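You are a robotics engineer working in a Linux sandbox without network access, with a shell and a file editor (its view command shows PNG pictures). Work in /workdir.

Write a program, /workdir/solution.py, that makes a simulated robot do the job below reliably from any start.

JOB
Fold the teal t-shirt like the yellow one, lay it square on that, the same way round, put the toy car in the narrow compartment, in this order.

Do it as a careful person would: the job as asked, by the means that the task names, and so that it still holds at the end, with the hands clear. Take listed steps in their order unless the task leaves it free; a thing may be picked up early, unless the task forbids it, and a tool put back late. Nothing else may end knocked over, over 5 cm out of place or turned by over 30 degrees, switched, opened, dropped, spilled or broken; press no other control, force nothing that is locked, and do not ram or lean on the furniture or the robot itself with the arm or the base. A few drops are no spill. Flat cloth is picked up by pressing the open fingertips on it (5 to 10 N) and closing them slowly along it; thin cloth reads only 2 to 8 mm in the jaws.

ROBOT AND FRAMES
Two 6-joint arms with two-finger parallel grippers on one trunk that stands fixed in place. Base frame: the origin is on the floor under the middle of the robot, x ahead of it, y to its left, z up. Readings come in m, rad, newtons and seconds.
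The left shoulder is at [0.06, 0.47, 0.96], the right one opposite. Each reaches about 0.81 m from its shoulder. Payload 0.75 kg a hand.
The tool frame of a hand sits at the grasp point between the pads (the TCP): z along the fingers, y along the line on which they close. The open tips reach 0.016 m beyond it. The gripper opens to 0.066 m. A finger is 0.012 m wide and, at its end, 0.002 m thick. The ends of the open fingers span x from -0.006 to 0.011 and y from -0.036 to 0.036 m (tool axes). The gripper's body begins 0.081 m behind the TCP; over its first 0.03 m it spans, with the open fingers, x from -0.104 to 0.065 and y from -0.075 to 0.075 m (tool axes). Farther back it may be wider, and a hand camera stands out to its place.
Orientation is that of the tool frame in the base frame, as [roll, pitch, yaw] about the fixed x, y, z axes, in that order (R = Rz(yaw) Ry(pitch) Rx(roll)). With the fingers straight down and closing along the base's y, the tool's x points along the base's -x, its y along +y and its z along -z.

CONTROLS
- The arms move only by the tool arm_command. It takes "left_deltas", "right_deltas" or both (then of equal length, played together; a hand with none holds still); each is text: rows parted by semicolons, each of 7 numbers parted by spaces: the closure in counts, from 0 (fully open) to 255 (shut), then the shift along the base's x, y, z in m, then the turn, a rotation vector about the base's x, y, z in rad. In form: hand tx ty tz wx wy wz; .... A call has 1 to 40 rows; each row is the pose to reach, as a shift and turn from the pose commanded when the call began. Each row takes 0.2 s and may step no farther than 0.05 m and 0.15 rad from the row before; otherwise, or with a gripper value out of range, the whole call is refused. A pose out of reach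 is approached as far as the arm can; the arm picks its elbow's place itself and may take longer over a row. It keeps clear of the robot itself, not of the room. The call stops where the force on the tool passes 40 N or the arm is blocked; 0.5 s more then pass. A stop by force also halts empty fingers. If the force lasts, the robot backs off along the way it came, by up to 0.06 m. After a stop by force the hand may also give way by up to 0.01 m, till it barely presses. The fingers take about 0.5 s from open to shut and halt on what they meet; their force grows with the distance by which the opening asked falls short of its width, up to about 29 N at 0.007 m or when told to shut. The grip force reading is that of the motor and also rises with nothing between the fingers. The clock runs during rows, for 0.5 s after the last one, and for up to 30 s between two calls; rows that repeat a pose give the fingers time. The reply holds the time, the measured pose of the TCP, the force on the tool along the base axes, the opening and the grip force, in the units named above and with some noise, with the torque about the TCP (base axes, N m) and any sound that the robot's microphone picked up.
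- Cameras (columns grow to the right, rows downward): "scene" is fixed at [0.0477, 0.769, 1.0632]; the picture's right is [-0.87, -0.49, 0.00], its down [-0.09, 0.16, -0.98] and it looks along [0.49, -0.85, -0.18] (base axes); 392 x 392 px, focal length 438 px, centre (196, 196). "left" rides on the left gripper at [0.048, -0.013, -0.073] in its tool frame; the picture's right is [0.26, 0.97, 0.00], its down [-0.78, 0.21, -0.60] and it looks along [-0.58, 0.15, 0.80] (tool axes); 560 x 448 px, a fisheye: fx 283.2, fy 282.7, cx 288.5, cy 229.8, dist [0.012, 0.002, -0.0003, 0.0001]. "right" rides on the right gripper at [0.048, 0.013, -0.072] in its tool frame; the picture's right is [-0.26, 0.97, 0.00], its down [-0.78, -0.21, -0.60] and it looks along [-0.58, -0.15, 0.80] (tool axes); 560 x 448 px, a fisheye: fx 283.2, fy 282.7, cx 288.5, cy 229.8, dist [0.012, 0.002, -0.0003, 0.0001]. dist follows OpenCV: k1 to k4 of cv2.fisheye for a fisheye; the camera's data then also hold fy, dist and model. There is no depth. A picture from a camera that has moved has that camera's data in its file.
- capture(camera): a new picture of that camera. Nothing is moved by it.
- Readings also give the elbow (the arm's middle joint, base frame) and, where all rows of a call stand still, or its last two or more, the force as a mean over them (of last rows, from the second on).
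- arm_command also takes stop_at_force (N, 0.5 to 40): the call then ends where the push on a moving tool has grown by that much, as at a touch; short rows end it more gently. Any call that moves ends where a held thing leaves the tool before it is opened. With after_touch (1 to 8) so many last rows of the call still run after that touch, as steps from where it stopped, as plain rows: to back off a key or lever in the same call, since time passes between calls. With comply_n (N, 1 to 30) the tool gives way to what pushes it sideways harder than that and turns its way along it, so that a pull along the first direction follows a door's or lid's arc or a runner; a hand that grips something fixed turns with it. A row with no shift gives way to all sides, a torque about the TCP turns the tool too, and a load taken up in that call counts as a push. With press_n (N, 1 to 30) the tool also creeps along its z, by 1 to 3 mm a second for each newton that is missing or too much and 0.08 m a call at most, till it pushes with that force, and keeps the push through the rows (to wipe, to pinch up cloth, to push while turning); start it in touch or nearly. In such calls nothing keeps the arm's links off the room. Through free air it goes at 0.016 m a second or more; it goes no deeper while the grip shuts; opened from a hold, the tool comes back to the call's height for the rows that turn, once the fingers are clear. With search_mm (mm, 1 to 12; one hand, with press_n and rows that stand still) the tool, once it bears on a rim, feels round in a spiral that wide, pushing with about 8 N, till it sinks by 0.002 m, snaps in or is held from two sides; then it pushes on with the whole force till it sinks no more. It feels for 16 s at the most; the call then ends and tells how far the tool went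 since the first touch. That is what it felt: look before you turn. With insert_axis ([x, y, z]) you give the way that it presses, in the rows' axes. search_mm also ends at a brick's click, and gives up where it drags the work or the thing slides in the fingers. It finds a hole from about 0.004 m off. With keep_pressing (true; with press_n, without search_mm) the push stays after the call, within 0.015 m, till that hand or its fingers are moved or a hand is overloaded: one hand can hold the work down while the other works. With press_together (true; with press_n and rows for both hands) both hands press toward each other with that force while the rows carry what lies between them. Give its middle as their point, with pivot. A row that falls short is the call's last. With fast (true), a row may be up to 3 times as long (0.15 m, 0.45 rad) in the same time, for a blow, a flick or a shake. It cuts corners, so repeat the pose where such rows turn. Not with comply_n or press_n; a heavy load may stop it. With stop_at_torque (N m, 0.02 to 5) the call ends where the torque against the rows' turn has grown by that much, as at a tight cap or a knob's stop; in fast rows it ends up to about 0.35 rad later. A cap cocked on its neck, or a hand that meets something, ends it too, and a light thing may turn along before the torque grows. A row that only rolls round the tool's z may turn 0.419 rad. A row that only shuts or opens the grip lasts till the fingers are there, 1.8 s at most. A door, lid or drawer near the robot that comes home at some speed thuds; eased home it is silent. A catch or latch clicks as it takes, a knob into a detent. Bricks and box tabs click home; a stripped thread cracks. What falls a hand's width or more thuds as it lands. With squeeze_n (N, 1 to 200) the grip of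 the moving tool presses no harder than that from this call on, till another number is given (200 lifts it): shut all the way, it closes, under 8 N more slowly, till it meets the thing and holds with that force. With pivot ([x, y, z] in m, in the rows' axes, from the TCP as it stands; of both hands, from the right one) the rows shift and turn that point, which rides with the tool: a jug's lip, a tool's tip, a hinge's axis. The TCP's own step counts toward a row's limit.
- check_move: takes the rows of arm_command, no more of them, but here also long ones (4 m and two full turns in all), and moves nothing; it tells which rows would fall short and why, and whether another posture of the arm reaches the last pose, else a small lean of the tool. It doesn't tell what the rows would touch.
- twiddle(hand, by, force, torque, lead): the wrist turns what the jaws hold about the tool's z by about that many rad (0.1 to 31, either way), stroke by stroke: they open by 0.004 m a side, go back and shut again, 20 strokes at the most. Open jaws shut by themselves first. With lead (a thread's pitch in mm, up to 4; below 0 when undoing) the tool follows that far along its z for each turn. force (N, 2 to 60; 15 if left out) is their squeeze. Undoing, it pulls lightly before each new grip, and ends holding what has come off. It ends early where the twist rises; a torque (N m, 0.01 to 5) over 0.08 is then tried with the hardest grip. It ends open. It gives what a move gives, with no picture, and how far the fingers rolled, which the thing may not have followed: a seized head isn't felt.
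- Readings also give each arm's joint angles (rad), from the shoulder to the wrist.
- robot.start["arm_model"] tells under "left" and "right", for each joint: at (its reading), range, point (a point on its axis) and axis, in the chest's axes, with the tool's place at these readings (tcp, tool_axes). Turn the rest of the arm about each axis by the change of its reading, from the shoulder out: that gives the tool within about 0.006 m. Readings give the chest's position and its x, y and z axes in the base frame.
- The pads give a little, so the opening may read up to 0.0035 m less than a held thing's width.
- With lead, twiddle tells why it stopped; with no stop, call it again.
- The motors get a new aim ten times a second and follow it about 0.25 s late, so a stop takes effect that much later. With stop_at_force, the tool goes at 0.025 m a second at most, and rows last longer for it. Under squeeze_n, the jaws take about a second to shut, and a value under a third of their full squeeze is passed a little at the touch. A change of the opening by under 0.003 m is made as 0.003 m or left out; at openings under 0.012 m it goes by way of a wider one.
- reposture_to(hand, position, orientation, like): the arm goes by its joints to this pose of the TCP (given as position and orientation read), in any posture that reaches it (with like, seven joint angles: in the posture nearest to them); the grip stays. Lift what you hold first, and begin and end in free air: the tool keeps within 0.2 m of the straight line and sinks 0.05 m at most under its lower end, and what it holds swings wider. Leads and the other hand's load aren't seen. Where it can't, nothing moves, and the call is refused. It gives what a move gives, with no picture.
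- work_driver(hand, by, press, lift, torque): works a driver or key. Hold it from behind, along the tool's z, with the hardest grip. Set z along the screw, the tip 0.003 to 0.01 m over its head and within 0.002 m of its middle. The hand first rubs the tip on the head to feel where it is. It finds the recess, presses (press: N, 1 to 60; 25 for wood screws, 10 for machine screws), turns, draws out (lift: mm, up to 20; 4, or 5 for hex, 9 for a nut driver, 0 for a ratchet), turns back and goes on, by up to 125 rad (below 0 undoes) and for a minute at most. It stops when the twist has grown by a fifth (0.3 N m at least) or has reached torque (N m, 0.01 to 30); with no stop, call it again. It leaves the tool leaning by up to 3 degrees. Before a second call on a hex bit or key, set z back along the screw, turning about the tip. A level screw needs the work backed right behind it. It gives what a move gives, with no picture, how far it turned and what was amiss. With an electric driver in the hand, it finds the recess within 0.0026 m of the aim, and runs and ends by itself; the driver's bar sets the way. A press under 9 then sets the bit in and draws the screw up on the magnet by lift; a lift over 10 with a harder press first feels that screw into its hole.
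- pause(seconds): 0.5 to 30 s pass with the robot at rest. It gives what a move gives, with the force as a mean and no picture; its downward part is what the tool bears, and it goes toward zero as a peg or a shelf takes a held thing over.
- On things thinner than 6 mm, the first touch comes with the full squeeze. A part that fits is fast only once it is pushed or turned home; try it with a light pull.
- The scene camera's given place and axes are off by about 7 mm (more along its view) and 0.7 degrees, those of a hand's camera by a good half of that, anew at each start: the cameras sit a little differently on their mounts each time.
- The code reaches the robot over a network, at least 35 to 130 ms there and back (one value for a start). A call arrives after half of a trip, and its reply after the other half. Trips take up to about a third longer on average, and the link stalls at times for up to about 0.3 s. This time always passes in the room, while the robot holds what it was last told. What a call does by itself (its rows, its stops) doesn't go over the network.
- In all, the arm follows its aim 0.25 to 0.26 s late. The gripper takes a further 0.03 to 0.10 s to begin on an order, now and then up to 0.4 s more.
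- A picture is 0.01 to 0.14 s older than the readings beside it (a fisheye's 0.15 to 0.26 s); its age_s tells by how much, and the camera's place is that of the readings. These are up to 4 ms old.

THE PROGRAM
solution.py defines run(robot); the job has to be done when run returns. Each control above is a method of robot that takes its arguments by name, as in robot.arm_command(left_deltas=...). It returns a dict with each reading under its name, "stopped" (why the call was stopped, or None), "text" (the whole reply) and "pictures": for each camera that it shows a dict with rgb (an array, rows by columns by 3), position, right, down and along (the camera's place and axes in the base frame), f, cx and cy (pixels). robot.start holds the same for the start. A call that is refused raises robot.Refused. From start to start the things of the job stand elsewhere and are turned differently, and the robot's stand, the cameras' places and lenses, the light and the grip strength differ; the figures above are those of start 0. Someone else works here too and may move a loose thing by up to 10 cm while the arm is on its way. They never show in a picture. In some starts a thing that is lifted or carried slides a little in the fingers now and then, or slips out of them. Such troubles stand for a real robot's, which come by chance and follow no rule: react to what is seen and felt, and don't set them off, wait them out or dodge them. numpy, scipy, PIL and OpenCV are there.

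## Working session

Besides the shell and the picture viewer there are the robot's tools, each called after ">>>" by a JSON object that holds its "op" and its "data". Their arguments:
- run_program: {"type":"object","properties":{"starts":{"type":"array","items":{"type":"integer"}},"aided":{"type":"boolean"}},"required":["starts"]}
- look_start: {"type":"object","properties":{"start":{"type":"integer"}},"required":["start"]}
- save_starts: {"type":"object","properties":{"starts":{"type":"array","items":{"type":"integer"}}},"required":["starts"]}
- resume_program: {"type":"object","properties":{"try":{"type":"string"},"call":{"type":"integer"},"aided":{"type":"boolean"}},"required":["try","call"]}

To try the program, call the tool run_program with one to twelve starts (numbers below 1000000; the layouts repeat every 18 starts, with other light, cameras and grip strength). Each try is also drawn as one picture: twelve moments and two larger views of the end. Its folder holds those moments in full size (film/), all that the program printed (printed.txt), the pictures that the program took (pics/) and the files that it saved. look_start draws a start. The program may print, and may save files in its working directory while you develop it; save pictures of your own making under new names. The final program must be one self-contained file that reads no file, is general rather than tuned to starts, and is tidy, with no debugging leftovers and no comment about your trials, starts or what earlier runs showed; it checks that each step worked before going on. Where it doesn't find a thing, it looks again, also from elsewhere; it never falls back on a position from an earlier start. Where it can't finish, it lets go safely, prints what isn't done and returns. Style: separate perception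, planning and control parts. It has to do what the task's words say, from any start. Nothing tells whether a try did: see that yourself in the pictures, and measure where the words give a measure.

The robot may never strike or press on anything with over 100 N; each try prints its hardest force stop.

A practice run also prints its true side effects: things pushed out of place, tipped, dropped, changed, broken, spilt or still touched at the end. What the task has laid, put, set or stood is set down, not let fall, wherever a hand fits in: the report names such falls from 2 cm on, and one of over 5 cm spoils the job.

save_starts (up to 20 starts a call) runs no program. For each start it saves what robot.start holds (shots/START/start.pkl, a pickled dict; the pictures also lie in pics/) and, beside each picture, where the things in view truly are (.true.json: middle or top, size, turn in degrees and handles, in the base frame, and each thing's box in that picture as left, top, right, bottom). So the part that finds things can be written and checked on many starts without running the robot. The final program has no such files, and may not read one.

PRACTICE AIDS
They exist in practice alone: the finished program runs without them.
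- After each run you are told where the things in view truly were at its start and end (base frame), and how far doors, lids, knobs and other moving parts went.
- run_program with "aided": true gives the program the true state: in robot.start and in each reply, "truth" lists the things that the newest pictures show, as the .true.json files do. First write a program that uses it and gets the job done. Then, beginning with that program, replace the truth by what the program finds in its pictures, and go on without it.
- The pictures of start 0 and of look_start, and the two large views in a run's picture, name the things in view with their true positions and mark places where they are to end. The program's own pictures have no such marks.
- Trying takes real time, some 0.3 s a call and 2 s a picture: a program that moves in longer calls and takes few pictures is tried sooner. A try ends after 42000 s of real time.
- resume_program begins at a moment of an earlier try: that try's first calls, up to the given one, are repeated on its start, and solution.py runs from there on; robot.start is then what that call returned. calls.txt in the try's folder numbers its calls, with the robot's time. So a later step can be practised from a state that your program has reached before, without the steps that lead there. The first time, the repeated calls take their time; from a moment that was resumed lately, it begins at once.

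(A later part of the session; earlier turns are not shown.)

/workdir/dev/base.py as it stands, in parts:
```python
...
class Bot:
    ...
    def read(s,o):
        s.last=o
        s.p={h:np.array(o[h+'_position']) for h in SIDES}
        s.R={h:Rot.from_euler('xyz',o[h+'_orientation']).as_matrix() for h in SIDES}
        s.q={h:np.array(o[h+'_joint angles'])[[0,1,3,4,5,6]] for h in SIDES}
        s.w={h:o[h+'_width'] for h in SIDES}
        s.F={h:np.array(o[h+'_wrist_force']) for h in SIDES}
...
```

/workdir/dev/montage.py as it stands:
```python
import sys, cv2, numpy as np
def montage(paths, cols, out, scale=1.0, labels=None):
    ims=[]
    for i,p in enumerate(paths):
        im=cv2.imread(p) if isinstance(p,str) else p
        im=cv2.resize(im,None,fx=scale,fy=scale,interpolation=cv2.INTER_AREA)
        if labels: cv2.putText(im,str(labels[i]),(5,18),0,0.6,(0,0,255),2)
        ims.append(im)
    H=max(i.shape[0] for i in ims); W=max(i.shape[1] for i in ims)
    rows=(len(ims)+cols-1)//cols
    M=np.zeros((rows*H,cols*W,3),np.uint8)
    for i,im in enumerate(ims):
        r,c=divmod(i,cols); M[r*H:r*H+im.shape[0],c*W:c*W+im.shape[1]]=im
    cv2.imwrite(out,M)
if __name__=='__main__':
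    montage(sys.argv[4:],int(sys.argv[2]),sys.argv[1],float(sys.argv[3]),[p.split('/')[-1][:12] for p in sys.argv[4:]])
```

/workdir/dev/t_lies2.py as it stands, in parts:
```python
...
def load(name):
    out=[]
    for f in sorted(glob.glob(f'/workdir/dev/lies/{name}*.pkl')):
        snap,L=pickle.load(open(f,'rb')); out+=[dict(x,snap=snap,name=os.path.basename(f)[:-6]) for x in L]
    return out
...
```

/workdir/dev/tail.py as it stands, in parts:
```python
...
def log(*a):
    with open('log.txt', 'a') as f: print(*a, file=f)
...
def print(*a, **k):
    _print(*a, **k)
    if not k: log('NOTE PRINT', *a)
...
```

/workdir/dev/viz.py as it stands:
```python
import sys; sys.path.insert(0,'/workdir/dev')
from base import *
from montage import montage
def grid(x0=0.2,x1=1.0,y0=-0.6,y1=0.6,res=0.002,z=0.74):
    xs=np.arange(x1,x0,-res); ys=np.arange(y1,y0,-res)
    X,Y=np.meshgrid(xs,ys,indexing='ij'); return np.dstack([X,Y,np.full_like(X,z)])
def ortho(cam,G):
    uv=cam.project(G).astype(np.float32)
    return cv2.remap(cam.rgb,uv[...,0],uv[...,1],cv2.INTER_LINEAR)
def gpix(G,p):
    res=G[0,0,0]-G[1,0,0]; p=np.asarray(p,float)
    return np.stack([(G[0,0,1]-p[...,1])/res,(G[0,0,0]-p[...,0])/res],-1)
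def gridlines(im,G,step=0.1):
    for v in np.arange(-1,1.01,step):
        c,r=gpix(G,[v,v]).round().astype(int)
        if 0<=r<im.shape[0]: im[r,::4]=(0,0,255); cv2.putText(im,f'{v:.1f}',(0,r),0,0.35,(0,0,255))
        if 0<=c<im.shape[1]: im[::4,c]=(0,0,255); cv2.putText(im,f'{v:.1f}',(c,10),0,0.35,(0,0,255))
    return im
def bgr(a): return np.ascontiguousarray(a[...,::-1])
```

```bash
cd /workdir/dev; sed -n 197,267p ../runs/077_start155/log.txt | cut -c1-250; echo ======; sed -n 115,195p ../runs/077_start157/log.txt | cut -c1-230
```

```text
NOTE STEP lay_on_pile after call 152 t=279.5 real=2653
  #153 t=282.5 (2655s) make_room_for right tip=[ 0.3011 -0.2494  0.996 ] e=[ 1.   0.5 -4. ] eR=[-0.4  0.4  0. ] w=0.0658 m=0.79 F=[1.0, -0.4, -8.1]
  #154 t=285.1 (2657s) views_of left tip=[0.4414 0.1027 1.0321] e=[-2.2  0.6 -2.3] eR=[0.5 0.1 0.3] w=0.0658 m=0.33 F=[-19.1, 16.5, -10.7]
  shot 37 left [[0.552, 0.148, 0.749], [0.565, 0.116, 0.747], [0.512, 0.16, 0.768], [0.488, 0.15, 0.749]] [0.58, 0.094, 0.742] 0.781
NOTE find_shirt n=1 shot=37 c=[0.492 0.123] yaw=-1 size=[0.182 0.177] star=[0.4672 0.1102] whole=True
  #157 t=288.4 (2660s) views_of left tip=[0.4591 0.1515 1.0245] e=[ 0.1  1.1 -6.5] eR=[0.6 0.6 0.2] w=0.0658 m=0.34 F=[23.6, -17.4, 10.5]
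  shot 38 left [[0.552, 0.148, 0.749], [0.565, 0.116, 0.747], [0.512, 0.16, 0.768], [0.488, 0.15, 0.749]] [0.58, 0.094, 0.742] 0.781
NOTE find_shirt n=2 shot=38 c=[0.492 0.123] yaw=-1 size=[0.182 0.176] star=[0.4671 0.1098] whole=True
NOTE packet_fault None size=[0.182 0.176] star=[-0.025 -0.013] out=0.001 creases=0
  #160 t=292.1 (2664s) make_room_for left tip=[0.3317 0.4204 1.0453] e=[ 1.6  0.4 -4.7] eR=[-0.   0.6  0.1] w=0.0658 m=0.40 F=[11.0, -1.7, 5.5]
  #161 t=293.6 (2665s) views_of right tip=[ 0.3916 -0.1906  1.0711] e=[ 1.7 -1.9  0. ] eR=[-0.1  0.2 -0.2] w=0.0658 m=0.45 F=[-13.3, -10.9, -10.1]
  shot 39 right [[0.552, 0.148, 0.749], [0.565, 0.116, 0.747], [0.512, 0.16, 0.768], [0.488, 0.15, 0.749]] [0.58, 0.094, 0.742] 0.781
  #164 t=296.8 (2668s) views_of right tip=[ 0.3917 -0.2453  1.0672] e=[ 3.4 -0.4 -3.8] eR=[-0.3  0.3  0.1] w=0.0658 m=0.46 F=[14.0, 9.6, 8.1]
  shot 40 right [[0.552, 0.148, 0.749], [0.565, 0.116, 0.747], [0.512, 0.16, 0.768], [0.488, 0.15, 0.749]] [0.58, 0.094, 0.742] 0.781
NOTE find_box c=[ 0.426 -0.222] yaw=19 size=[0.307 0.212]
NOTE find_pile c=[ 0.453 -0.211] yaw=19 size=[0.179 0.162]
NOTE find_compartment c=[ 0.312 -0.262] yaw=19 size=[0.061 0.208]
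NOTE box_for_laying c=[ 0.426 -0.222] yaw=19 size=[0.31  0.214]
  #167 t=302.2 (2674s) scoop left tip=[0.5092 0.2064 0.7866] e=[-1.7  1.  -2.6] eR=[ 0.3  0.1 -0.4] w=0.0598 m=0.56 F=[4.2, -0.4, 4.6]
  #167 t=302.2 (2674s) scoop right tip=[0.5129 0.0373 0.7873] e=[-1.3 -0.9 -3.7] eR=[-0.6  0.4 -0. ] w=0.0598 m=0.23 F=[-8.7, -8.7, 4.9]
  #168 t=304.1 (2696s) move left tip=[0.5114 0.2008 0.7596] e=[ 0.6 -0.6  2.3] eR=[-0.2  0.1 -0.1] w=0.0595 m=0.49 F=[-14.6, 6.5, 10.7]
  #168 t=304.1 (2696s) move right tip=[0.5132 0.0426 0.7589] e=[-1.1  0.4 -0.1] eR=[-0.1  0.1 -0. ] w=0.0595 m=0.19 F=[-12.4, -13.5, 10.5]
  #169 t=306.2 (2753s) move left tip=[0.5123 0.1622 0.7597] e=[ 2.4  6.  -1.6] eR=[ 0.4 -0.   0.5] w=0.0601 m=0.46 F=[-11.4, 6.8, 6.8]
  #169 t=306.2 (2753s) move right tip=[0.5186 0.099  0.7581] e=[ 3.1 -3.3 -2.4] eR=[ 0.   0.2 -0.2] w=0.0598 m=0.04 F=[-19.1, -24.7, 8.7]
  #170 t=308.7 (2884s) _logged_scoop left tip=[0.5046 0.1724 0.7498] e=[-1.8 -6.6  2.3] eR=[-0.6  0.5  0. ] w=0.0101 m=0.45 F=[6.0, -9.5, -0.8]
  #170 t=308.7 (2884s) _logged_scoop right tip=[0.5037 0.0873 0.7485] e=[-0.8  3.3  3.4] eR=[ 0.7 -0.  -0.2] w=0.0073 m=0.07 F=[14.6, 21.6, -1.6]
NOTE SCOOP {'left': (0.0101, [0.505, 0.172, 0.75]), 'right': (0.0073, [0.504, 0.087, 0.749])}
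  #172 t=319.4 (3363s) move left tip=[ 0.459  -0.1633  0.8006] e=[-5.6 -1.1 -5.4] eR=[ 0.2  0.2 -0.6] w=0.0088 m=0.02 F=[6.1, -12.0, 3.0]
  #172 t=319.4 (3363s) move right tip=[ 0.4907 -0.2422  0.8041] e=[-3.1  6.4 -1.9] eR=[0.3 0.7 0.5] w=0.007 m=0.13 F=[2.8, 5.3, 5.7]
NOTE STOP 320.8 stopped in row 4 (left hand): the force on the tool passed its limit at 40 N (the readings are from after the stop); the commanded pose is now the measured one
  #173 t=320.8 (3410s) lay_on_pile left tip=[ 0.4641 -0.1705  0.8327] e=[0. 0. 0.] eR=[0. 0. 0.] w=0.0304 m=-0.04 F=[9.7, -18.4, 0.5]
  #173 t=320.8 (3410s) lay_on_pile right tip=[ 0.4946 -0.2427  0.8054] e=[0. 0. 0.] eR=[0. 0. 0.] w=0.0304 m=0.66 F=[5.2, 2.3, 0.6]
NOTE PRINT Trouble in lay_on_pile: an arm is held up: stopped in row 4 (left hand): the force on the tool passed its limit at 40 N (the readings are from after the stop); the commanded pose is now the measured one
  #174 t=321.8 (3431s) _logged_set left tip=[ 0.465  -0.1704  0.8317] e=[ 0.9  0.2 -1. ] eR=[-0.1 -0.3  0. ] w=0.0403 m=0.03 F=[0.0, 0.5, -2.2]
  #174 t=321.8 (3431s) _logged_set right tip=[ 0.4946 -0.2436  0.8045] e=[-0.  -0.9 -0.8] eR=[-0.3  0.2  0.1] w=0.0403 m=0.66 F=[0.9, -0.6, -1.0]
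  #175 t=323.3 (3463s) move left tip=[ 0.4683 -0.1755  0.9532] e=[ 4.1 -5.  20.6] eR=[-1.8 -1.1  0.4] w=0.0403 m=0.09 F=[-4.0, 4.9, -6.0]
  #175 t=323.3 (3463s) move right tip=[ 0.4979 -0.2431  0.9087] e=[ 3.3 -0.3  3.3] eR=[-0.1 -0.1 -0.4] w=0.0403 m=0.69 F=[-2.4, 0.4, -8.0]
NOTE STEP lay_on_pile after call 179 t=328.7 real=3488
  #180 t=330.1 (3489s) make_room_for left tip=[0.3324 0.418  1.0474] e=[ 2.3 -2.  -2.5] eR=[0.1 0.5 0. ] w=0.066 m=0.55 F=[10.9, -1.7, 6.6]
  #181 t=331.5 (3490s) views_of right tip=[ 0.421  -0.1759  1.0292] e=[ 0.1  0.5 -1.8] eR=[-0.2  0.1 -0. ] w=0.066 m=0.53 F=[-14.7, -11.7, -8.4]
  shot 41 right [[0.504, -0.155, 0.796], [0.516, -0.187, 0.79], [0.458, -0.165, 0.815], [0.436, -0.176, 0.805]] [0.548, -0.202, 0.789] 0.835
NOTE find_shirt n=1 shot=41 c=[ 0.47  -0.213] yaw=17 size=[0.206 0.23 ] star=[ 0.4514 -0.2446] whole=False
  #184 t=334.7 (3493s) views_of right tip=[ 0.4212 -0.2412  1.0267] e=[ 1.5 -1.9 -4.3] eR=[-0.4  0.3  0. ] w=0.066 m=0.54 F=[15.0, 9.6, 6.6]
  shot 42 right [[0.504, -0.155, 0.796], [0.516, -0.187, 0.79], [0.458, -0.165, 0.815], [0.436, -0.176, 0.805]] [0.548, -0.202, 0.789] 0.835
NOTE find_shirt n=2 shot=42 c=[ 0.468 -0.209] yaw=17 size=[0.204 0.223] star=[ 0.4502 -0.2395] whole=False
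  #187 t=338.7 (3497s) views_of right tip=[ 0.4655 -0.1332  1.0321] e=[-0.6  1.8 -2.4] eR=[-0.1  0.2 -0. ] w=0.066 m=0.39 F=[-19.6, -17.6, -11.2]
  shot 43 right [[0.504, -0.155, 0.796], [0.516, -0.187, 0.79], [0.458, -0.165, 0.815], [0.436, -0.176, 0.805]] [0.548, -0.202, 0.789] 0.835
NOTE find_shirt n=3 shot=43 c=[ 0.468 -0.21 ] yaw=17 size=[0.204 0.224] star=[ 0.4497 -0.2414] whole=True
NOTE STEP smooth after call 189 t=339.8 real=3499
  #190 t=341.6 (3500s) views_of right tip=[ 0.4304 -0.1781  1.0659] e=[ 2.8  0.2 -5.2] eR=[-0.3  0.1  0. ] w=0.066 m=0.36 F=[17.2, 14.8, 8.2]
  shot 44 right [[0.504, -0.155, 0.796], [0.516, -0.187, 0.79], [0.458, -0.165, 0.815], [0.436, -0.176, 0.805]] [0.548, -0.202, 0.789] 0.835
NOTE find_shirt n=1 shot=44 c=[ 0.458 -0.208] yaw=18 size=[0.179 0.197] star=[ 0.4406 -0.2359] whole=True
  #193 t=344.9 (3503s) views_of right tip=[ 0.4283 -0.2349  1.0661] e=[ 2.2 -0.3 -4.9] eR=[-0.4  0.3 -0.2] w=0.066 m=0.37 F=[16.6, 11.1, 8.8]
  shot 45 right [[0.504, -0.155, 0.796], [0.516, -0.187, 0.79], [0.458, -0.165, 0.815], [0.436, -0.176, 0.805]] [0.548, -0.202, 0.789] 0.835
NOTE find_shirt n=2 shot=45 c=[ 0.457 -0.207] yaw=17 size=[0.179 0.196] star=[ 0.4404 -0.2355] whole=True
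  shot 46 scene [[0.504, -0.155, 0.796], [0.516, -0.187, 0.79], [0.458, -0.165, 0.815], [0.436, -0.176, 0.805]] [0.548, -0.202, 0.789] 0.835
NOTE PATS [[-0.048, 0.054], [-0.052, -0.065], [0.003, 0.065], [-0.002, -0.065]]
  #198 t=356.8 (3585s) pat right tip=[ 0.4248 -0.2905  0.8567] e=[ 0.  -1.3 -5.3] eR=[-0.2  0.3 -0.1] w=0.0499 m=0.48 F=[-1.2, -1.3, -7.9]
  shot 47 scene [[0.504, -0.155, 0.796], [0.516, -0.187, 0.79], [0.457, -0.164, 0.814], [0.435, -0.175, 0.801]] [0.547, -0.201, 0.788] 0.822
  #200 t=364.3 (3655s) pat right tip=[ 0.472  -0.2737  0.8563] e=[-0.3 -0.2 -5.7] eR=[0.2 0.5 0.1] w=0.0499 m=0.54 F=[-2.6, -0.6, -8.6]
  shot 48 scene [[0.504, -0.155, 0.797], [0.516, -0.187, 0.79], [0.458, -0.163, 0.811], [0.436, -0.175, 0.802]] [0.547, -0.201, 0.788] 0.82
NOTE STEP check_pile after call 201 t=364.3 real=3655
  #202 t=367.4 (3658s) views_of right tip=[ 0.4182 -0.1734  1.0646] e=[ 1.6  2.2 -6.4] eR=[-0.3  0.3 -0. ] w=0.066 m=0.38 F=[-0.4, -1.1, -8.1]
  shot 49 right [[0.504, -0.155, 0.797], [0.516, -0.187, 0.79], [0.458, -0.163, 0.811], [0.436, -0.175, 0.802]] [0.547, -0.201, 0.788] 0.82
NOTE find_shirt n=1 shot=49 c=[ 0.456 -0.206] yaw=21 size=[0.182 0.19 ] star=[ 0.4398 -0.2364] whole=True
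  #205 t=370.6 (3661s) views_of right tip=[ 0.4177 -0.2316  1.0658] e=[ 2.6  0.1 -5.2] eR=[-0.4  0.2 -0.3] w=0.066 m=0.39 F=[16.8, 11.5, 7.5]
  shot 50 right [[0.504, -0.155, 0.797], [0.516, -0.187, 0.79], [0.458, -0.163, 0.811], [0.436, -0.175, 0.802]] [0.547, -0.201, 0.788] 0.82
NOTE find_shirt n=2 shot=50 c=[ 0.456 -0.206] yaw=20 size=[0.181 0.19 ] star=[ 0.4391 -0.2354] whole=True
NOTE packet_fault its collar is off the middle size=[0.181 0.19 ] star=[-0.026 -0.022] out=0.006 creases=0
NOTE PRINT The shirt is folded anew: its collar is off the middle
NOTE STEP spread after call 207 t=371.6 real=3663
======
NOTE STEP fold_side after call 96 t=167.1 real=1252
  #97 t=169.3 (1255s) make_room_for right tip=[ 0.2992 -0.2488  0.9941] e=[-0.9  1.1 -6. ] eR=[-0.6  0.8 -0.1] w=0.0659 m=0.53 F=[8.8, 8.8, 3.1]
  #98 t=172.4 (1258s) views_of left tip=[0.405  0.1291 1.1019] e=[ 0.4  0.2 -4.4] eR=[ 0.1 -0.   0.2] w=0.0657 m=0.33 F=[-14.2, 14.8, -13.1]
  shot 28 left [[0.551, -0.065, 0.742], [0.408, -0.04, 0.751], [0.481, 0.222, 0.754], [0.646, 0.226, 0.755]] [0.443, 0.316, 0.742] 0.774
NOTE find_shirt n=1 shot=28 c=[0.488 0.132] yaw=-7 size=[0.309 0.387] star=None whole=False
  #101 t=175.8 (1263s) views_of left tip=[0.4258 0.1597 1.0997] e=[ 2.6  0.  -2.3] eR=[ 0.3  0.  -0. ] w=0.0657 m=0.24 F=[-17.0, 13.7, -12.8]
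  shot 29 left [[0.551, -0.065, 0.742], [0.408, -0.04, 0.751], [0.481, 0.222, 0.754], [0.646, 0.226, 0.755]] [0.443, 0.316, 0.742] 0.774
NOTE find_shirt n=2 shot=29 c=[0.488 0.132] yaw=-7 size=[0.308 0.387] star=None whole=True
NOTE fit_pattern [ 0.421 -0.049] -1 fit=0.95
NOTE folded_edge [70 73 75 77 79 77 78 78 78 77 78 77 78 76 76 77]
  #104 t=182.0 (1271s) pinch left tip=[0.6263 0.2213 0.7609] e=[-2.   2.1 -5.5] eR=[0.2 0.8 0. ] w=0.0228 m=0.20 F=[2.9, -1.3, 3.5]
  #105 t=183.3 (1294s) move left tip=[0.627  0.2198 0.7418] e=[0.8 0.9 1.4] eR=[-0.1  0.1  0.2] w=0.0227 m=0.17 F=[-7.4, 3.9, 9.7]
  #106 t=190.1 (1476s) _logged_set left tip=[0.6273 0.218  0.7419] e=[ 1.1 -0.9  1.5] eR=[-0.2 -0.1 -0.1] w=0.0031 m=0.17 F=[-2.4, 1.5, 8.6]
NOTE SHUT {'left': (0.0031, [0.627, 0.218, 0.742])}
  #107 t=193.5 (1577s) pinch right tip=[ 0.5424 -0.0518  0.7615] e=[-0.5 -2.2 -5.6] eR=[-0.3  0.3 -0. ] w=0.0299 m=0.22 F=[4.0, 3.8, 4.1]
  #108 t=194.7 (1612s) move right tip=[ 0.5421 -0.0486  0.7461] e=[2.4 2.  5.7] eR=[ 0.5 -0.5 -0.3] w=0.0298 m=0.19 F=[2.6, 1.3, 10.5]
  #109 t=196.7 (1670s) _logged_set right tip=[ 0.5407 -0.0458  0.7459] e=[1.  4.8 5.4] eR=[ 0.4 -0.8 -0.1] w=0.0016 m=0.19 F=[6.4, 6.3, 9.7]
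NOTE SHUT {'right': (0.0016, [0.541, -0.046, 0.746])}
  #110 t=197.7 (1697s) _logged_set right tip=[ 0.5429 -0.0484  0.7458] e=[3.2 2.1 5.4] eR=[ 0.6 -0.8 -0.5] w=0.0293 m=0.19 F=[0.9, 0.3, 10.2]
  #111 t=198.9 (1726s) move right tip=[ 0.5348 -0.0496  0.7814] e=[-5.  1. -9.] eR=[-0.5  0.5  0.1] w=0.0296 m=0.23 F=[-0.3, -0.7, -6.9]
  #112 t=200.4 (1768s) pinch right tip=[ 0.5368 -0.0457  0.7634] e=[-3.7  0.6 -3.6] eR=[-0.1  0.3  0.1] w=0.0376 m=0.22 F=[2.8, 3.5, 3.9]
  #113 t=201.8 (1809s) move right tip=[ 0.543  -0.0491  0.7458] e=[2.4 1.1 7.3] eR=[ 0.7 -0.7 -0.2] w=0.0376 m=0.18 F=[3.4, 4.3, 11.6]
  #114 t=203.6 (1869s) _logged_set right tip=[ 0.5435 -0.0475  0.746 ] e=[2.9 2.6 7.5] eR=[ 0.7 -0.9 -0.1] w=0.0016 m=0.18 F=[-13.4, -10.4, 9.8]
NOTE SHUT {'right': (0.0016, [0.544, -0.048, 0.746])}
  #115 t=204.6 (1897s) _logged_set right tip=[ 0.5466 -0.0514  0.7461] e=[ 6.  -1.2  7.6] eR=[ 0.4 -1.  -0.3] w=0.0296 m=0.18 F=[-4.8, -4.9, 9.8]
  #116 t=205.8 (1930s) move right tip=[ 0.5428 -0.0535  0.7805] e=[ 2.2 -3.4 -8. ] eR=[-0.3  0.3 -0.3] w=0.0297 m=0.22 F=[-2.4, -1.7, -6.6]
  #117 t=207.2 (1968s) pinch right tip=[ 0.5359 -0.0416  0.7612] e=[-1.7  0.7 -5.8] eR=[-0.4  0.4  0.1] w=0.0477 m=0.22 F=[3.5, 3.3, 4.4]
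  #118 t=208.4 (2000s) move right tip=[ 0.5388 -0.0432  0.7455] e=[3.1 3.  4.8] eR=[ 0.6 -0.5 -0.2] w=0.0477 m=0.19 F=[11.4, 11.9, 12.0]
  #119 t=210.5 (2066s) _logged_set right tip=[ 0.538  -0.0418  0.7457] e=[2.3 4.4 5. ] eR=[ 1.1 -0.8 -0.6] w=0.003 m=0.19 F=[6.9, 7.9, 9.6]
NOTE SHUT {'right': (0.003, [0.538, -0.042, 0.746])}
  #120 t=214.9 (2203s) move left tip=[0.4049 0.224  0.7612] e=[-0.3  2.  -1.4] eR=[ 0.2  0.1 -0.1] w=0.0029 m=0.22 F=[3.1, 0.6, 5.4]
  #120 t=214.9 (2203s) move right tip=[ 0.4507 -0.0404  0.7512] e=[-2.7 -0.1 -6.8] eR=[-0.4  0.4 -0.1] w=0.0029 m=0.15 F=[20.7, 21.7, -6.1]
  #121 t=216.4 (2254s) _logged_set left tip=[0.4033 0.2225 0.76  ] e=[-1.9  0.5 -2.6] eR=[0.1 0.2 0. ] w=0.0249 m=0.57 F=[-2.7, 2.0, 3.3]
  #121 t=216.4 (2254s) _logged_set right tip=[ 0.4499 -0.0403  0.7513] e=[-3.4 -0.1 -6.7] eR=[-0.3  0.6 -0.2] w=0.0248 m=0.19 F=[18.3, 19.7, -6.6]
  #122 t=218.0 (2290s) move left tip=[0.4049 0.2218 0.8566] e=[-0.3 -0.2 -5.9] eR=[0.4 0.3 0.1] w=0.0249 m=0.60 F=[-1.1, -0.1, -8.1]
  #122 t=218.0 (2290s) move right tip=[ 0.4493 -0.0389  0.8514] e=[-4.1  1.3 -6.6] eR=[-0.4  0.6 -0.4] w=0.0249 m=0.22 F=[-1.6, -2.4, -7.6]
NOTE STEP fold_across after call 122 t=218.0 real=2290
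  #123 t=220.4 (2292s) make_room_for right tip=[ 0.3002 -0.2491  0.9961] e=[ 0.2  0.8 -3.9] eR=[-0.3  0.5 -0.1] w=0.0655 m=0.41 F=[9.3, 9.4, 3.5]
  #124 t=223.6 (2295s) views_of left tip=[0.4035 0.1342 1.1319] e=[ 1.  -1.8 -4.4] eR=[0.  0.2 0.2] w=0.0657 m=0.16 F=[-13.4, 12.6, -14.3]
  shot 30 left [[0.491, -0.05, 0.746], [0.46, -0.071, 0.747], [0.495, 0.194, 0.752], [0.396, 0.226, 0.761]] [0.446, 0.282, 0.742] 0.771
NOTE find_shirt n=1 shot=30 c=[0.439 0.105] yaw=-1 size=[0.165 0.381] star=None whole=True
  #127 t=227.1 (2299s) views_of left tip=[0.4143 0.1663 1.1272] e=[ 3.6 -1.6 -5.9] eR=[0.5 0.2 0.2] w=0.0657 m=0.17 F=[13.3, -13.1, 8.5]
  shot 31 left [[0.491, -0.05, 0.746], [0.46, -0.071, 0.747], [0.495, 0.194, 0.752], [0.396, 0.226, 0.761]] [0.446, 0.282, 0.742] 0.771
NOTE find_shirt n=2 shot=31 c=[0.439 0.105] yaw=-1 size=[0.165 0.381] star=None whole=True
  #130 t=233.3 (2305s) drag left tip=[ 0.4347 -0.0072  0.7805] e=[-3.3 -1.2 -5.8] eR=[ 0.1  0.6 -0.2] w=0.0657 m=0.23 F=[2.8, -3.0, 4.5]
  #131 t=234.5 (2322s) move left tip=[ 0.4375 -0.0105  0.7486] e=[-0.6 -4.6  7.1] eR=[-0.8 -0.4 -0.5] w=0.0657 m=0.16 F=[2.3, -3.4, 12.2]
  #132 t=240.7 (2519s) move left tip=[0.6484 0.1151 0.7535] e=[ 1.4 -4.2 10.4] eR=[-0.4 -0.9 -0.3] w=0.0657 m=0.14 F=[-8.5, 7.2, 2.3]
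  #133 t=242.1 (2550s) move left tip=[0.6466 0.1204 0.8429] e=[-0.4  1.1 -6.2] eR=[0.4 0.4 0.1] w=0.0657 m=0.22 F=[-1.9, 1.0, -7.4]
NOTE STEP fold_across after call 133 t=242.1 real=2550
  #134 t=245.2 (2553s) views_of left tip=[0.4056 0.1415 1.1321] e=[ 2.3 -1.9 -6.2] eR=[ 0.1  0.4 -0.2] w=0.0657 m=0.26 F=[0.3, 0.8, -6.6]
  shot 32 left [[0.704, 0.163, 0.742], [0.72, 0.127, 0.746], [0.475, 0.207, 0.751], [0.419, 0.12, 0.76]] [0.378, 0.183, 0.742] 0.772
NOTE find_shirt n=1 shot=32 c=[0.547 0.141] yaw=-13 size=[0.376 0.166] star=None whole=True
  #137 t=248.5 (2556s) views_of left tip=[0.4142 0.1723 1.129 ] e=[ 2.8 -0.6 -5.4] eR=[0.4 0.  0.4] w=0.0657 m=0.26 F=[16.7, -14.3, 12.1]
  shot 33 left [[0.704, 0.163, 0.742], [0.72, 0.127, 0.746], [0.475, 0.207, 0.751], [0.419, 0.12, 0.76]] [0.378, 0.183, 0.742] 0.772
NOTE find_shirt n=2 shot=33 c=[0.548 0.142] yaw=-12 size=[0.376 0.166] star=None whole=True
  #140 t=253.7 (2561s) scoop left tip=[0.4438 0.24   0.7829] e=[-2.8 -1.2 -1.5] eR=[-0.1  0.2 -0.3] w=0.0447 m=0.34 F=[1.5, 1.0, 4.4]
  #140 t=253.7 (2561s) scoop right tip=[0.4108 0.083  0.7788] e=[-1.6 -2.2 -6.2] eR=[-0.8  0.5  0.1] w=0.0445 m=0.28 F=[-9.5, -12.8, 6.2]
  #141 t=255.5 (2571s) move left tip=[0.4462 0.2379 0.7548] e=[0.5 0.6 2.3] eR=[ 0.2 -0.1 -0.1] w=0.0443 m=0.52 F=[-13.8, 7.8, 14.8]
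  #141 t=255.5 (2571s) move right tip=[0.4135 0.0908 0.7597] e=[0.2 1.6 6.7] eR=[ 0.6 -0.1  0.2] w=0.0445 m=0.25 F=[-12.8, -19.3, 19.1]
  #142 t=257.1 (2613s) move left tip=[0.4404 0.2019 0.7578] e=[ 2.3 -0.2  1.4] eR=[ 0.2 -0.5  0.3] w=0.0448 m=0.53 F=[-6.5, 3.3, 1.6]
  #142 t=257.1 (2613s) move right tip=[0.4211 0.1217 0.7598] e=[ 0.3 -2.6 -1.6] eR=[-0.4 -0.  -0.5] w=0.0445 m=0.17 F=[-14.0, -19.2, 9.2]
  #143 t=259.2 (2679s) _logged_scoop left tip=[0.4404 0.2138 0.7465] e=[-1.4 -5.2 -1. ] eR=[-0.1  0.4 -0.3] w=0.005 m=0.50 F=[5.8, -8.3, -3.9]
  #143 t=259.2 (2679s) _logged_scoop right tip=[0.4164 0.1094 0.7534] e=[-1.3  1.6  1.5] eR=[ 0.2 -0.  -0.4] w=0.0065 m=0.19 F=[1.4, 7.4, -4.9]
NOTE SCOOP {'left': (0.005, [0.44, 0.214, 0.747]), 'right': (0.0065, [0.416, 0.109, 0.753])}
  #144 t=267.5 (3034s) move left tip=[0.5105 0.1753 0.7677] e=[-5.5 -7.2 -2.3] eR=[-0.1  0.2 -0.9] w=0.0045 m=0.44 F=[3.3, -5.3, 3.3]
  #144 t=267.5 (3034s) move right tip=[0.5066 0.0709 0.767 ] e=[-9.4  7.5 -3. ] eR=[0.1 0.2 1.2] w=0.005 m=0.10 F=[18.5, 20.1, -8.8]
  #145 t=269.1 (3087s) fold_across left tip=[0.506  0.1711 0.7739] e=[-1.1  0.3 -6. ] eR=[0.4 0.6 0.1] w=0.0405 m=0.45 F=[14.3, -4.2, -7.3]
  #145 t=269.1 (3087s) fold_across right tip=[0.5029 0.0726 0.7684] e=[ -3.6  -2.1 -10.9] eR=[-0.8  0.7 -0. ] w=0.0406 m=0.11 F=[12.4, 10.2, -2.2]
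  #146 t=271.6 (3134s) move left tip=[0.5085 0.21   0.9004] e=[ 1.4  0.7 -5.4] eR=[0.6 0.3 0.1] w=0.0405 m=0.51 F=[-1.5, -0.3, -6.3]
  #146 t=271.6 (3134s) move right tip=[0.4983 0.0283 0.8902] e=[  0.8  -4.2 -10.8] eR=[-0.6  0.6 -0.4] w=0.0406 m=0.14 F=[-0.9, -1.2, -8.2]
NOTE STEP lay_on_pile after call 146 t=271.6 real=3134
  #147 t=277.7 (3138s) make_room_for right tip=[ 0.3006 -0.2485  0.9959] e=[ 0.5  1.4 -4.1] eR=[-0.4  0.4  0. ] w=0.0656 m=0.24 F=[9.9, 9.9, 1.6]
  #148 t=283.9 (3143s) views_of left tip=[0.4483 0.1132 1.0267] e=[ 1.1 -0.6 -5.9] eR=[0.1 0.2 0.2] w=0.0655 m=0.31 F=[-4.9, 4.6, -2.2]
  shot 34 left [[0.529, 0.157, 0.743], [0.546, 0.125, 0.745], [0.498, 0.159, 0.76], [0.532, 0.058, 0.761]] [0.566, 0.105, 0.76] 0.802
NOTE find_shirt n=1 shot=34 c=[0.488 0.113] yaw=0 size=[0.192 0.15 ] star=[0.4634 0.1299] whole=True
  #151 t=287.2 (3147s) views_of left tip=[0.4555 0.1694 1.0243] e=[ 1.2 -0.2 -6.7] eR=[ 0.7  0.4 -0.1] w=0.0655 m=0.35 F=[19.1, -15.1, 7.1]
  shot 35 left [[0.529, 0.157, 0.743], [0.546, 0.125, 0.745], [0.498, 0.159, 0.76], [0.532, 0.058, 0.761]] [0.566, 0.105, 0.76] 0.802
NOTE find_shirt n=2 shot=35 c=[0.488 0.115] yaw=4 size=[0.198 0.145] star=[0.4626 0.1286] whole=True
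NOTE packet_fault it is not of the yellow one's size size=[0.198 0.145] star=[-0.024  0.015] out=0.002 creases=180
NOTE PRINT The shirt is folded anew: it is not of the yellow one's size
NOTE STEP spread after call 153 t=288.3 real=3149
```

```bash
cd /workdir; cat src/b3_shirt.py; cat dev/show.py | head -40; cat dev/t_ba.py
```

```text
# =====================================================================================
# Perception: the teal shirt
# =====================================================================================

Corner = namedtuple("Corner", "place inward sharpness")


class Shirt(namedtuple("Shirt", "outline z star whole views")):
    """The lying shirt: its outline (counter-clockwise, a point every 2 mm) and that line's height, the middle of
    its print if that shows, whether all of the outline was in sight, and the pictures that it was found in."""

    def block(self, direction):
        return block_around(self.outline, TABLE_Z).facing(direction)

    def corners(self, side=0.03):
        """The outline's jutting corners; `sharpness` is the angle by which the outline turns there."""
        steps, outline = int(side / 0.002), self.outline
        before, after = outline - np.roll(outline, steps, 0), np.roll(outline, -steps, 0) - outline
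        turn = wrap(np.arctan2(after[:, 1], after[:, 0]) - np.arctan2(before[:, 1], before[:, 0]))
        peaks = (turn == ndimage.maximum_filter1d(turn, 2 * steps, mode="wrap")) & (turn > rad(30))
        return [Corner(outline[i], unit(unit(after[i]) - unit(before[i])), turn[i]) for i in np.nonzero(peaks)[0]]

    def corner_near(self, place):
        near = [c for c in self.corners(0.024) if c.sharpness > rad(45) and dist(c.place, place) < 0.035]
        return min(near, key=lambda c: dist(c.place, place), default=None)

    def nearest(self, place):
        return self.outline[np.argmin(np.linalg.norm(self.outline - place, axis=1))]

    def sides(self, block, ahead):
        """Its left and its right edge, so far ahead of the middle of its block."""
        local = block.local(self.outline)
        across = local[np.abs(local[:, 0] - ahead) < 0.005, 1]
        return block.at([(ahead, across.max()), (ahead, across.min())])


def find_shirt(views, height):
    """The shirt whose edges lie at this height over the table, or None."""
    z = TABLE_Z + height
    plan = Plan(z, (0.1, -0.55), (0.95, 0.7), 0.002)
    share, seen = plan.blend(views, lambda view: coloured(view, "teal"))
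    outlines = plan.patches(cv2.morphologyEx((share > 0.7).astype(np.uint8), cv2.MORPH_CLOSE, disc(2)), 0.006)
    if not outlines:
        return None
    outline = outlines[0] if cv2.contourArea(np.float32(outlines[0]), True) > 0 else outlines[0][::-1]
    outline = ndimage.gaussian_filter1d(outline, 1.0, axis=0, mode="wrap")
    run = np.r_[0, np.cumsum(np.linalg.norm(np.roll(outline, -1, 0) - outline, axis=1))]
    outline = np.c_[tuple(np.interp(np.arange(0, run[-1], 0.002), run[:-1], line, period=run[-1])
                          for line in outline.T)]
    rim = cv2.dilate(plan.filled(outline), disc(4)) - cv2.erode(plan.filled(outline), disc(1))
    return Shirt(outline, z, star_centre(views, outline, z), bool(seen[rim > 0].all()), list(views))


PACKET_SIZE, STAR_TO_COLLAR, CREASE_LENGTH = np.array([0.195, 0.18]), 0.111, 0.04


def creased_area(shirt, packet):
    """The area of the dark creases on the folded shirt's chest, in the view that shows most of it."""
    plan = Plan(shirt.z, packet.centre - 0.15, packet.centre + 0.15, 0.001)
    chest = cv2.erode(plan.filled(shirt.outline), disc(14)) > 0
    chest &= packet.local(plan.points)[..., 0] < packet.local(shirt.star)[0] + 0.048
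    cloths = [plan.blend([view], lambda view: coloured(view, "teal"))[0] > 0.5 for view in shirt.views]
    best = np.argmax([cloth[chest].sum() for cloth in cloths])
    cloth = cv2.erode(cloths[best].astype(np.uint8), disc(3)) > 0
    light = plan.blend([shirt.views[best]], lambda view: view.rgb[..., 1])[0]
    light = np.log(cv2.GaussianBlur(light.astype(np.float32), (0, 0), 1.3) + 4)
    dark = cv2.morphologyEx(np.where(cloth, light, np.median(light[cloth])), cv2.MORPH_BLACKHAT, disc(6))
    return np.sum(dark[cloth & chest] > 0.14) * plan.cell ** 2


def sticking_out(shirt, packet):
    """How far a part juts from either side of the folded shirt."""
    edges = np.abs([packet.local(shirt.sides(packet, share * packet.size[0]))[:, 1]
                    for share in np.linspace(-0.45, 0.45, 19)])
    return (edges.max(0) - np.percentile(edges, 65, axis=0)).max()


def packet_fault(shirt, packet, leeway):
    """What keeps the folded shirt from being neat, or None."""
    if shirt.star is None:
        return "its front is not on top"
    star = packet.local(shirt.star)
    faults = {"it is not of the yellow one's size": np.abs(packet.size - PACKET_SIZE).max() - 0.02,
              "its collar is tucked in": star[0] + STAR_TO_COLLAR - packet.size[0] / 2 - 0.015,
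              "its collar is off the middle": abs(star[1]) - 0.02,
              "a part of it sticks out": sticking_out(shirt, packet) - 0.014,
              "it is creased": creased_area(shirt, packet) / CREASE_LENGTH - 0.006}
    worst = max(faults, key=faults.get)
    return worst if faults[worst] > leeway else None


def hanging_ends(views, holder):
    """The ends of the hanging shirt, the lowest first: for each, its middle 2 cm above its tip."""
    offsets = np.arange(-0.14, 0.141, 0.004)
    heights = np.arange(holder[2] - 0.5, holder[2] - 0.15, 0.004)
    space = np.stack(np.meshgrid(holder[0] + offsets, holder[1] + offsets, heights, indexing="ij"), -1)
    possible, witnesses = np.ones(space.shape[:3], bool), np.zeros(space.shape[:3])
    for view in views:
        pixels = view.project(space.reshape(-1, len(heights), 3))
        teal = cv2.dilate(coloured(view, "teal").astype(np.uint8), disc(1))
        teal, seen = (sample(image, pixels).reshape(possible.shape) > 0.5 for image in (teal, ~view.hidden))
        possible &= teal | ~seen
        witnesses += teal
    labels, count = ndimage.label(possible & (witnesses >= 2))
    if not count:
        return []
    cloth = labels == 1 + np.argmax(np.bincount(labels.ravel())[1:])
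    underside = np.where(cloth.any(2), cloth.argmax(2), len(heights))
    ends = []
    for level in range(underside.min(), underside.min() + 12):
        lobes = ndimage.label(underside <= level + 5, np.ones((3, 3)))[0]
        for lobe in np.unique(lobes[underside == level]):
            if underside[lobes == lobe].min() == level:
                ends.append(np.append(space[lobes == lobe, 0, :2].mean(0), heights[0] + 0.004 * level + 0.016))
    return ends


# The shirt's pattern: across from its middle line, and up from its hem.
HEM_CORNER, ARMPIT, SLEEVE_TIP, SHOULDER = np.array([(0.135, 0.0), (0.146, 0.217), (0.231, 0.272), (0.128, 0.332)])
SLEEVE = [ARMPIT, (0.182, 0.202), SLEEVE_TIP, SHOULDER]
COLLAR = [(0.056, 0.368), (0.05, 0.376), (0.025, 0.364), (0.0, 0.362)]
MIRROR = np.array([-1.0, 1.0])


def stitched(corners):
    """Points every 6 mm along a line through the corners."""
    corners = np.array(corners, float)
    return np.concatenate([np.linspace(a, b, int(dist(a, b) / 0.006) + 1, endpoint=False)
                           for a, b in zip(corners, corners[1:])])


OPEN_SIDE = stitched([(0.0, 0.0), HEM_CORNER] + SLEEVE + COLLAR)
OPEN_TOP = stitched([(0.142, 0.14)] + SLEEVE + COLLAR + [MIRROR * p for p in COLLAR[-2::-1] + [SHOULDER]])


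class Lie(namedtuple("Lie", "origin angle fit")):
    """How the pattern lies on the table, and the share of it that the outline bears out."""

    def axes(self):
        return np.array([along(self.angle), perp(along(self.angle))])

    def table(self, points):
        return self.origin + np.asarray(points) @ self.axes()

    def pattern(self, places):
        return (np.asarray(places)[..., :2] - self.origin) @ self.axes().T


def fit_pattern(shirt, part, tip=SLEEVE_TIP):
    """Where a part of the pattern fits the shirt's outline best; `tip` is a corner of that part."""
    tree = cKDTree(shirt.outline)

    def gaps(x):
        return tree.query(Lie(x[:2], x[2], 0).table(part))[0]

    tries = [np.append(corner.place - Lie(0.0, angle, 0).table(tip), angle)
             for corner in shirt.corners() for angle in rad(np.arange(0, 360, 6))]
    tries.sort(key=lambda x: np.minimum(gaps(x), 0.025).sum())
    fits = [minimize(lambda x: np.log1p((gaps(x) / 0.005) ** 2).sum(), x, method="Nelder-Mead",
                     options={"initial_simplex": x + np.r_[np.zeros((1, 3)), np.diag([0.01, 0.01, 0.06])],
                              "xatol": 3e-4, "fatol": 0.1}) for x in tries[:4]]
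    if not fits:
        return Lie(np.zeros(2), 0.0, 0.0)
    x = min(fits, key=lambda fit: fit.fun).x
    return Lie(x[:2], wrap(x[2]), float(np.mean(gaps(x) < 0.012)))


def open_sleeves(shirt):
    """A place on the upper edge of the sleeve that lies flat to the left of the collar, if there is one."""
    lie = fit_pattern(shirt, OPEN_TOP * MIRROR, SLEEVE_TIP * MIRROR)
    if lie.fit < max(0.85, fit_pattern(shirt, OPEN_TOP).fit - 0.02):
        return []
    tip, shoulder, armpit = lie.table(MIRROR * [SLEEVE_TIP, SHOULDER, ARMPIT])
    return [Corner(shirt.nearest(0.65 * tip + 0.35 * shoulder), unit(armpit - tip), np.pi / 2)]


def folded_edge(shirt, lie):
    """How far from the middle line the side opposite the open one ends, from the hem to the shoulder."""
    points = lie.pattern(shirt.outline)
    return np.array([-points[np.abs(points[:, 1] - up) < 0.004, 0].min(initial=0.0)
                     for up in np.linspace(0.03, 0.32, 16)])
import sys; sys.path.insert(0,'/workdir/dev')
from viz import *
import glob
run=sorted(glob.glob('/workdir/runs/*'))[-1] if sys.argv[1]=='-' else sys.argv[1]
L=pickle.load(open(run+'/log.pkl','rb'))
ids=eval(sys.argv[2]) if len(sys.argv)>2 and sys.argv[2]!='all' else range(len(L))
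montage([bgr(L[i]['pic']['rgb']) for i in ids],int(sys.argv[3]) if len(sys.argv)>3 else 4,'/workdir/dev/t.png',float(sys.argv[4]) if len(sys.argv)>4 else 0.8,list(ids))
"""packet before (table) and after (pile), in the packet's / pile's frame"""
from h import *
from runviews import runviews
src=open('/workdir/dev/tail.py').read(); exec(src[src.index('def thaw'):src.index('class Proxy')])
ims=[];lab=[]; rows=[]
def rect(V,fr,h):
    g=np.stack(np.meshgrid(np.arange(0.13,-0.13,-0.001),np.arange(0.13,-0.13,-0.001),indexing='ij'),-1); P=np.dstack([fr.at(g),np.full(g.shape[:2],TABLE_Z+h)])
    v=max(V,key=lambda v:(sample(~v.hidden,v.project(P))>0.99)[30:230,30:230].sum()); px=v.project(P)
    im=np.dstack([sample(v.rgb[...,c],px) for c in (2,1,0)]).astype(np.uint8).copy()
    cv2.rectangle(im,(40,30),(220,230),(0,0,255),1); return im
for d in sum((sorted(glob.glob('/workdir/runs/'+p+'*')) for p in sys.argv[1].split(',')),[]):
    run=os.path.basename(d); L=open(d+'/log.txt').read().splitlines()
    st=[(i,l.split()[2]) for i,l in enumerate(L) if l.startswith('NOTE STEP')]+[(len(L),'end')]
    ks=[k for k,(i,n) in enumerate(st) if n=='check_pile' and (os.environ.get('ALL') or st[k+1][1] in('stow_car','put_box_back'))]
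    if not ks: continue
    k=ks[-1]; snaps=pickle.load(open(d+'/snaps.pkl','rb'))
    def ids(k):
        m=[re.match(r'NOTE find_shirt n=(\d+) shot=(\d+)',l) for l in L[st[k][0]:st[k+1][0]]]; m=[x for x in m if x][-1]
        return list(range(int(m[2])-int(m[1])+1,int(m[2])+1))
    sc=[l for l in L[st[k-1][0]:st[k][0]] if 'NOTE SCOOP' in l]
    if not sc: continue
    sc=eval(sc[-1][11:])
    a,b=ids(k-1),ids(k); arms,V,S=runviews(run,a+b); VA,VB=V[:len(a)],V[len(a):]
    s0=find_shirt(VA,0.018); p0=s0.block(0.0); pile0=thaw(snaps[k]['job']['pile']); pile=thaw(snaps[k+1]['job']['pile'])
    s1=find_shirt(VB,0.06); p1=s1.block(pile.yaw); loc=pile.local(s1.outline)
    out=f"{run[:3]}_{run[9:]:>3} size {(p0.size*1000).round()} star {(p0.local(s0.star)*1000).round()} w {sc['left'][0]*1000:.1f} {sc['right'][0]*1000:.1f} | size {(p1.size*1000).round()} turn {np.degrees(p1.yaw-pile.yaw):3.0f} mid {((loc.min(0)+loc.max(0))*500).round()} star {(pile.local(s1.star)*1000).round()} pile moved {(pile0.local(pile.centre)*1000).round()}"
    T=lambda i,n:([t for t in S[i]['truth'] or [] if t['name'].startswith(n)]+[None])[0]
    if T(a[-1],'teal') and T(b[-1],'teal'):
        t0,t1=T(a[-1],'teal'),T(b[-1],'teal'); y=T(b[-1],'folded yellow')
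        out+=f" | true mid {(p0.local(t0['centre'])*1000).round()}>{(pile.local(t1['centre'])*1000).round()} neck {(p0.local(t0['neck'])*1000).round()}>{(pile.local(t1['neck'])*1000).round()}"+(f" y {(pile.local(y['centre'])*1000).round()}" if y else '')
    print(out.replace('. ',' ').replace('.]',']'))
    A=rect(VA,p0,0.02)
    for h in HANDS: q=p0.local(sc[h][1]); cv2.circle(A,(int(130-q[1]*1000),int(130-q[0]*1000)),3,(0,0,255),-1)
    ims+=[A,rect(VB,pile,0.064)]; lab+=[run[:3]+' '+run[9:],'']
montage(ims[:24],6,'/workdir/dev/t.png',1,lab[:24])
```

```bash
cd /workdir/dev; python3 - <<'E'
import sys; sys.path.insert(0,'/workdir/dev')
from viz import *
ims=[];lab=[]
for r,ids in (('157',[29,31,33,35]),('155',[34,38,45,50]),('161',[0,0,0,0])):
    L=pickle.load(open(f'/workdir/runs/077_start{r}/log.pkl','rb'))
    if r=='161':
        import re
        T=open(f'/workdir/runs/077_start{r}/log.txt').read()
        ids=[int(x) for x in re.findall(r'find_shirt n=2 shot=(\d+)',T)]; print(ids); ids=ids[-7:-3]
    for i in ids: ims.append(bgr(L[i]['pic']['rgb'])[30:330,100:480]); lab.append(f'{r} {i}')
montage(ims,4,'/workdir/dev/t.png',1.0,lab)
E
```

```text
[17, 22, 27, 32, 34, 41, 45, 50]
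```

View /workdir/dev/t.png

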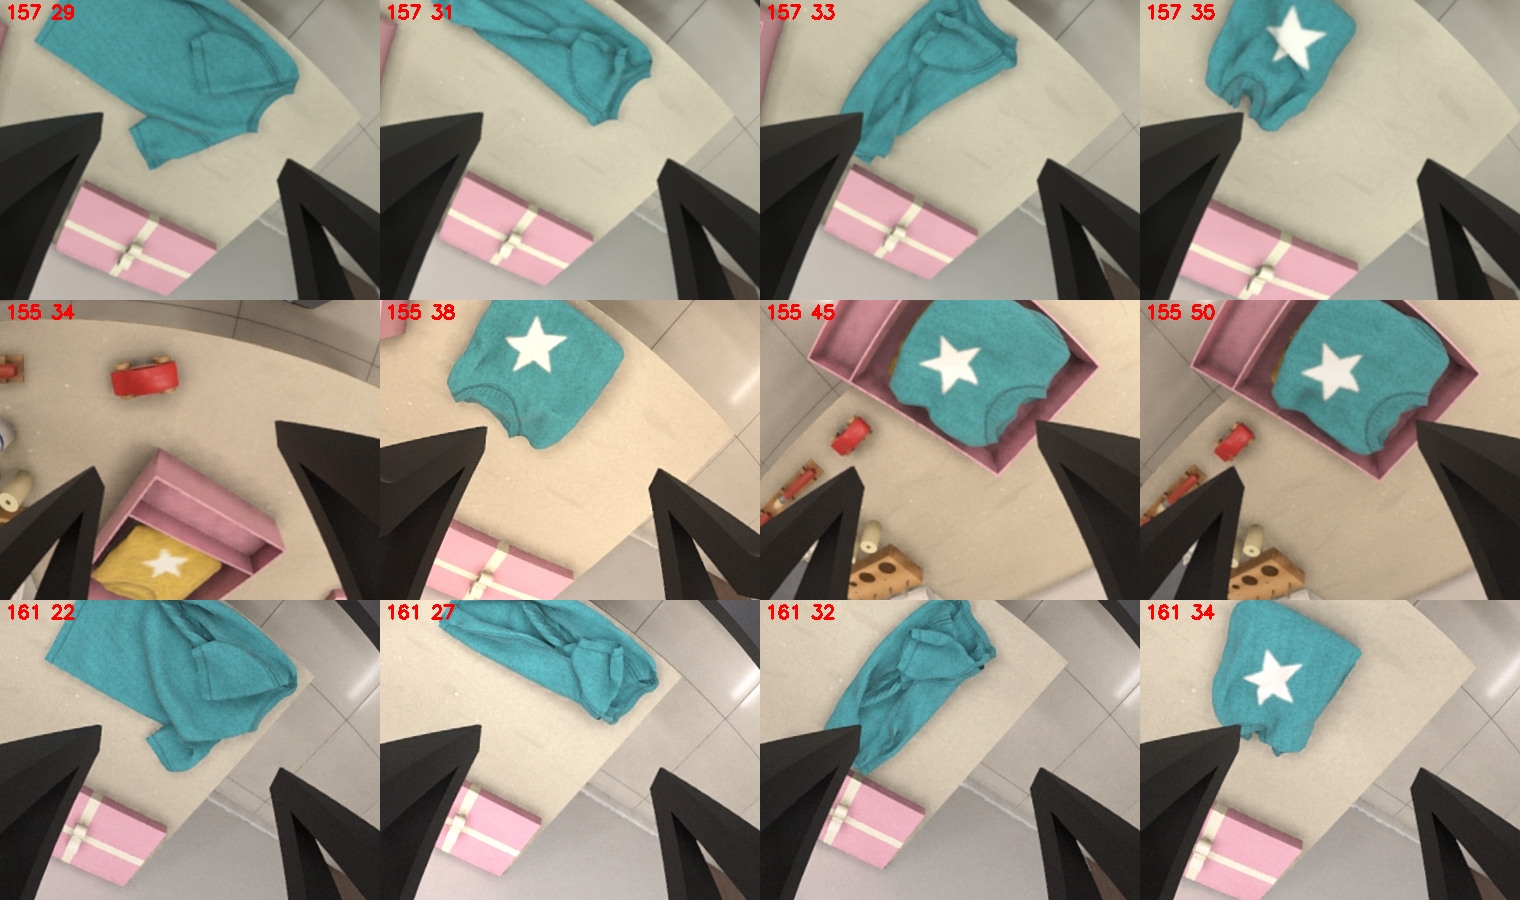

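```bash
cd /workdir/dev; diff -rq ../src src077; grep -n "def withdraw" -A7 ../src/d_control.py; grep -n "off the middle" ../src/b3_shirt.py; cat build.sh; cat chk.py; cat ed.py
```

```text
272:    def withdraw(self, opening):
273-        """Open both hands, the lower fingers staying where they are, and draw them out from under the cloth."""
274-        widths = [*np.linspace(max(self.width.values()), opening, 5)[1:], opening]
275-        self.holding.update({h: False for h in HANDS})
276-        self.play({h: [opened(self.aim[h], width - self.width[h]) for width in widths] for h in HANDS}, widths)
277-        self.move(0.018, **{h: [backed(self.aim[h], 0.06), raised(backed(self.aim[h], 0.06), 0.08)] for h in HANDS})
85:              "its collar is off the middle": abs(star[1]) - 0.02,
#!/bin/bash
# build.sh            -> the clean program;  build.sh dev ['python lines'] -> with the harness
cd /workdir
python3 - "$@" <<'PY'
import glob,sys
s="\n\n".join(open(f).read() for f in sorted(glob.glob('/workdir/src/*.py')))
open('/workdir/dev/sol.py','w').write(s)
if len(sys.argv)>1: s+=open('/workdir/dev/tail.py').read()+"\n"+"\n".join(sys.argv[2:])+"\n"
compile(s,'solution','exec')
if len(sys.argv)<2 or sys.argv[1]!='none': open('/workdir/solution.py','w').write(s)
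PY
import builtins,symtable,re
src=open('/workdir/dev/sol.py').read(); ns={}; exec(compile(src,'s','exec'),ns)
def walk(t):
    for s in t.get_symbols():
        if t.get_name()!='top' and s.is_global() and s.is_referenced() and s.get_name() not in ns and not hasattr(builtins,s.get_name()): print('undefined',t.get_name(),s.get_name())
    for c in t.get_children(): walk(c)
walk(symtable.symtable(src,'s','exec'))
for n in ns:
    if not n.startswith('__') and n!='run' and len(re.findall(r'\b'+n+r'\b',src))<2: print('unused',n)
for m in set(re.findall(r'def (\w+)\(self',src)):
    if len(re.findall(r'\.'+m+r'\b',src))<1 and not m.startswith('__'): print('unused method',m)
for m in set(re.findall(r'self\.(\w+)\(',src)):
    if m!='_replace' and not re.search(r'def '+m+r'\(',src): print('no method',m)
for i,l in enumerate(src.splitlines()):
    if len(l)>120: print('long',i+1,l)
def sub(f,a,b,n=1):
    s=open(f).read(); assert s.count(a)>=1,(f,a); open(f,'w').write(s.replace(a,b) if n==0 else s.replace(a,b,n))
def between(f,a,b,new):
    s=open(f).read(); i=s.index(a); j=s.index(b,i) if b else len(s); open(f,'w').write(s[:i]+new+s[j:])
A,B1,B2,B3,C,D,E=('/workdir/src/'+n+'.py' for n in ('a_geometry','b1_calibration','b2_things','b3_shirt','c_planning','d_control','e_task')); T='/workdir/dev/tail.py'
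```

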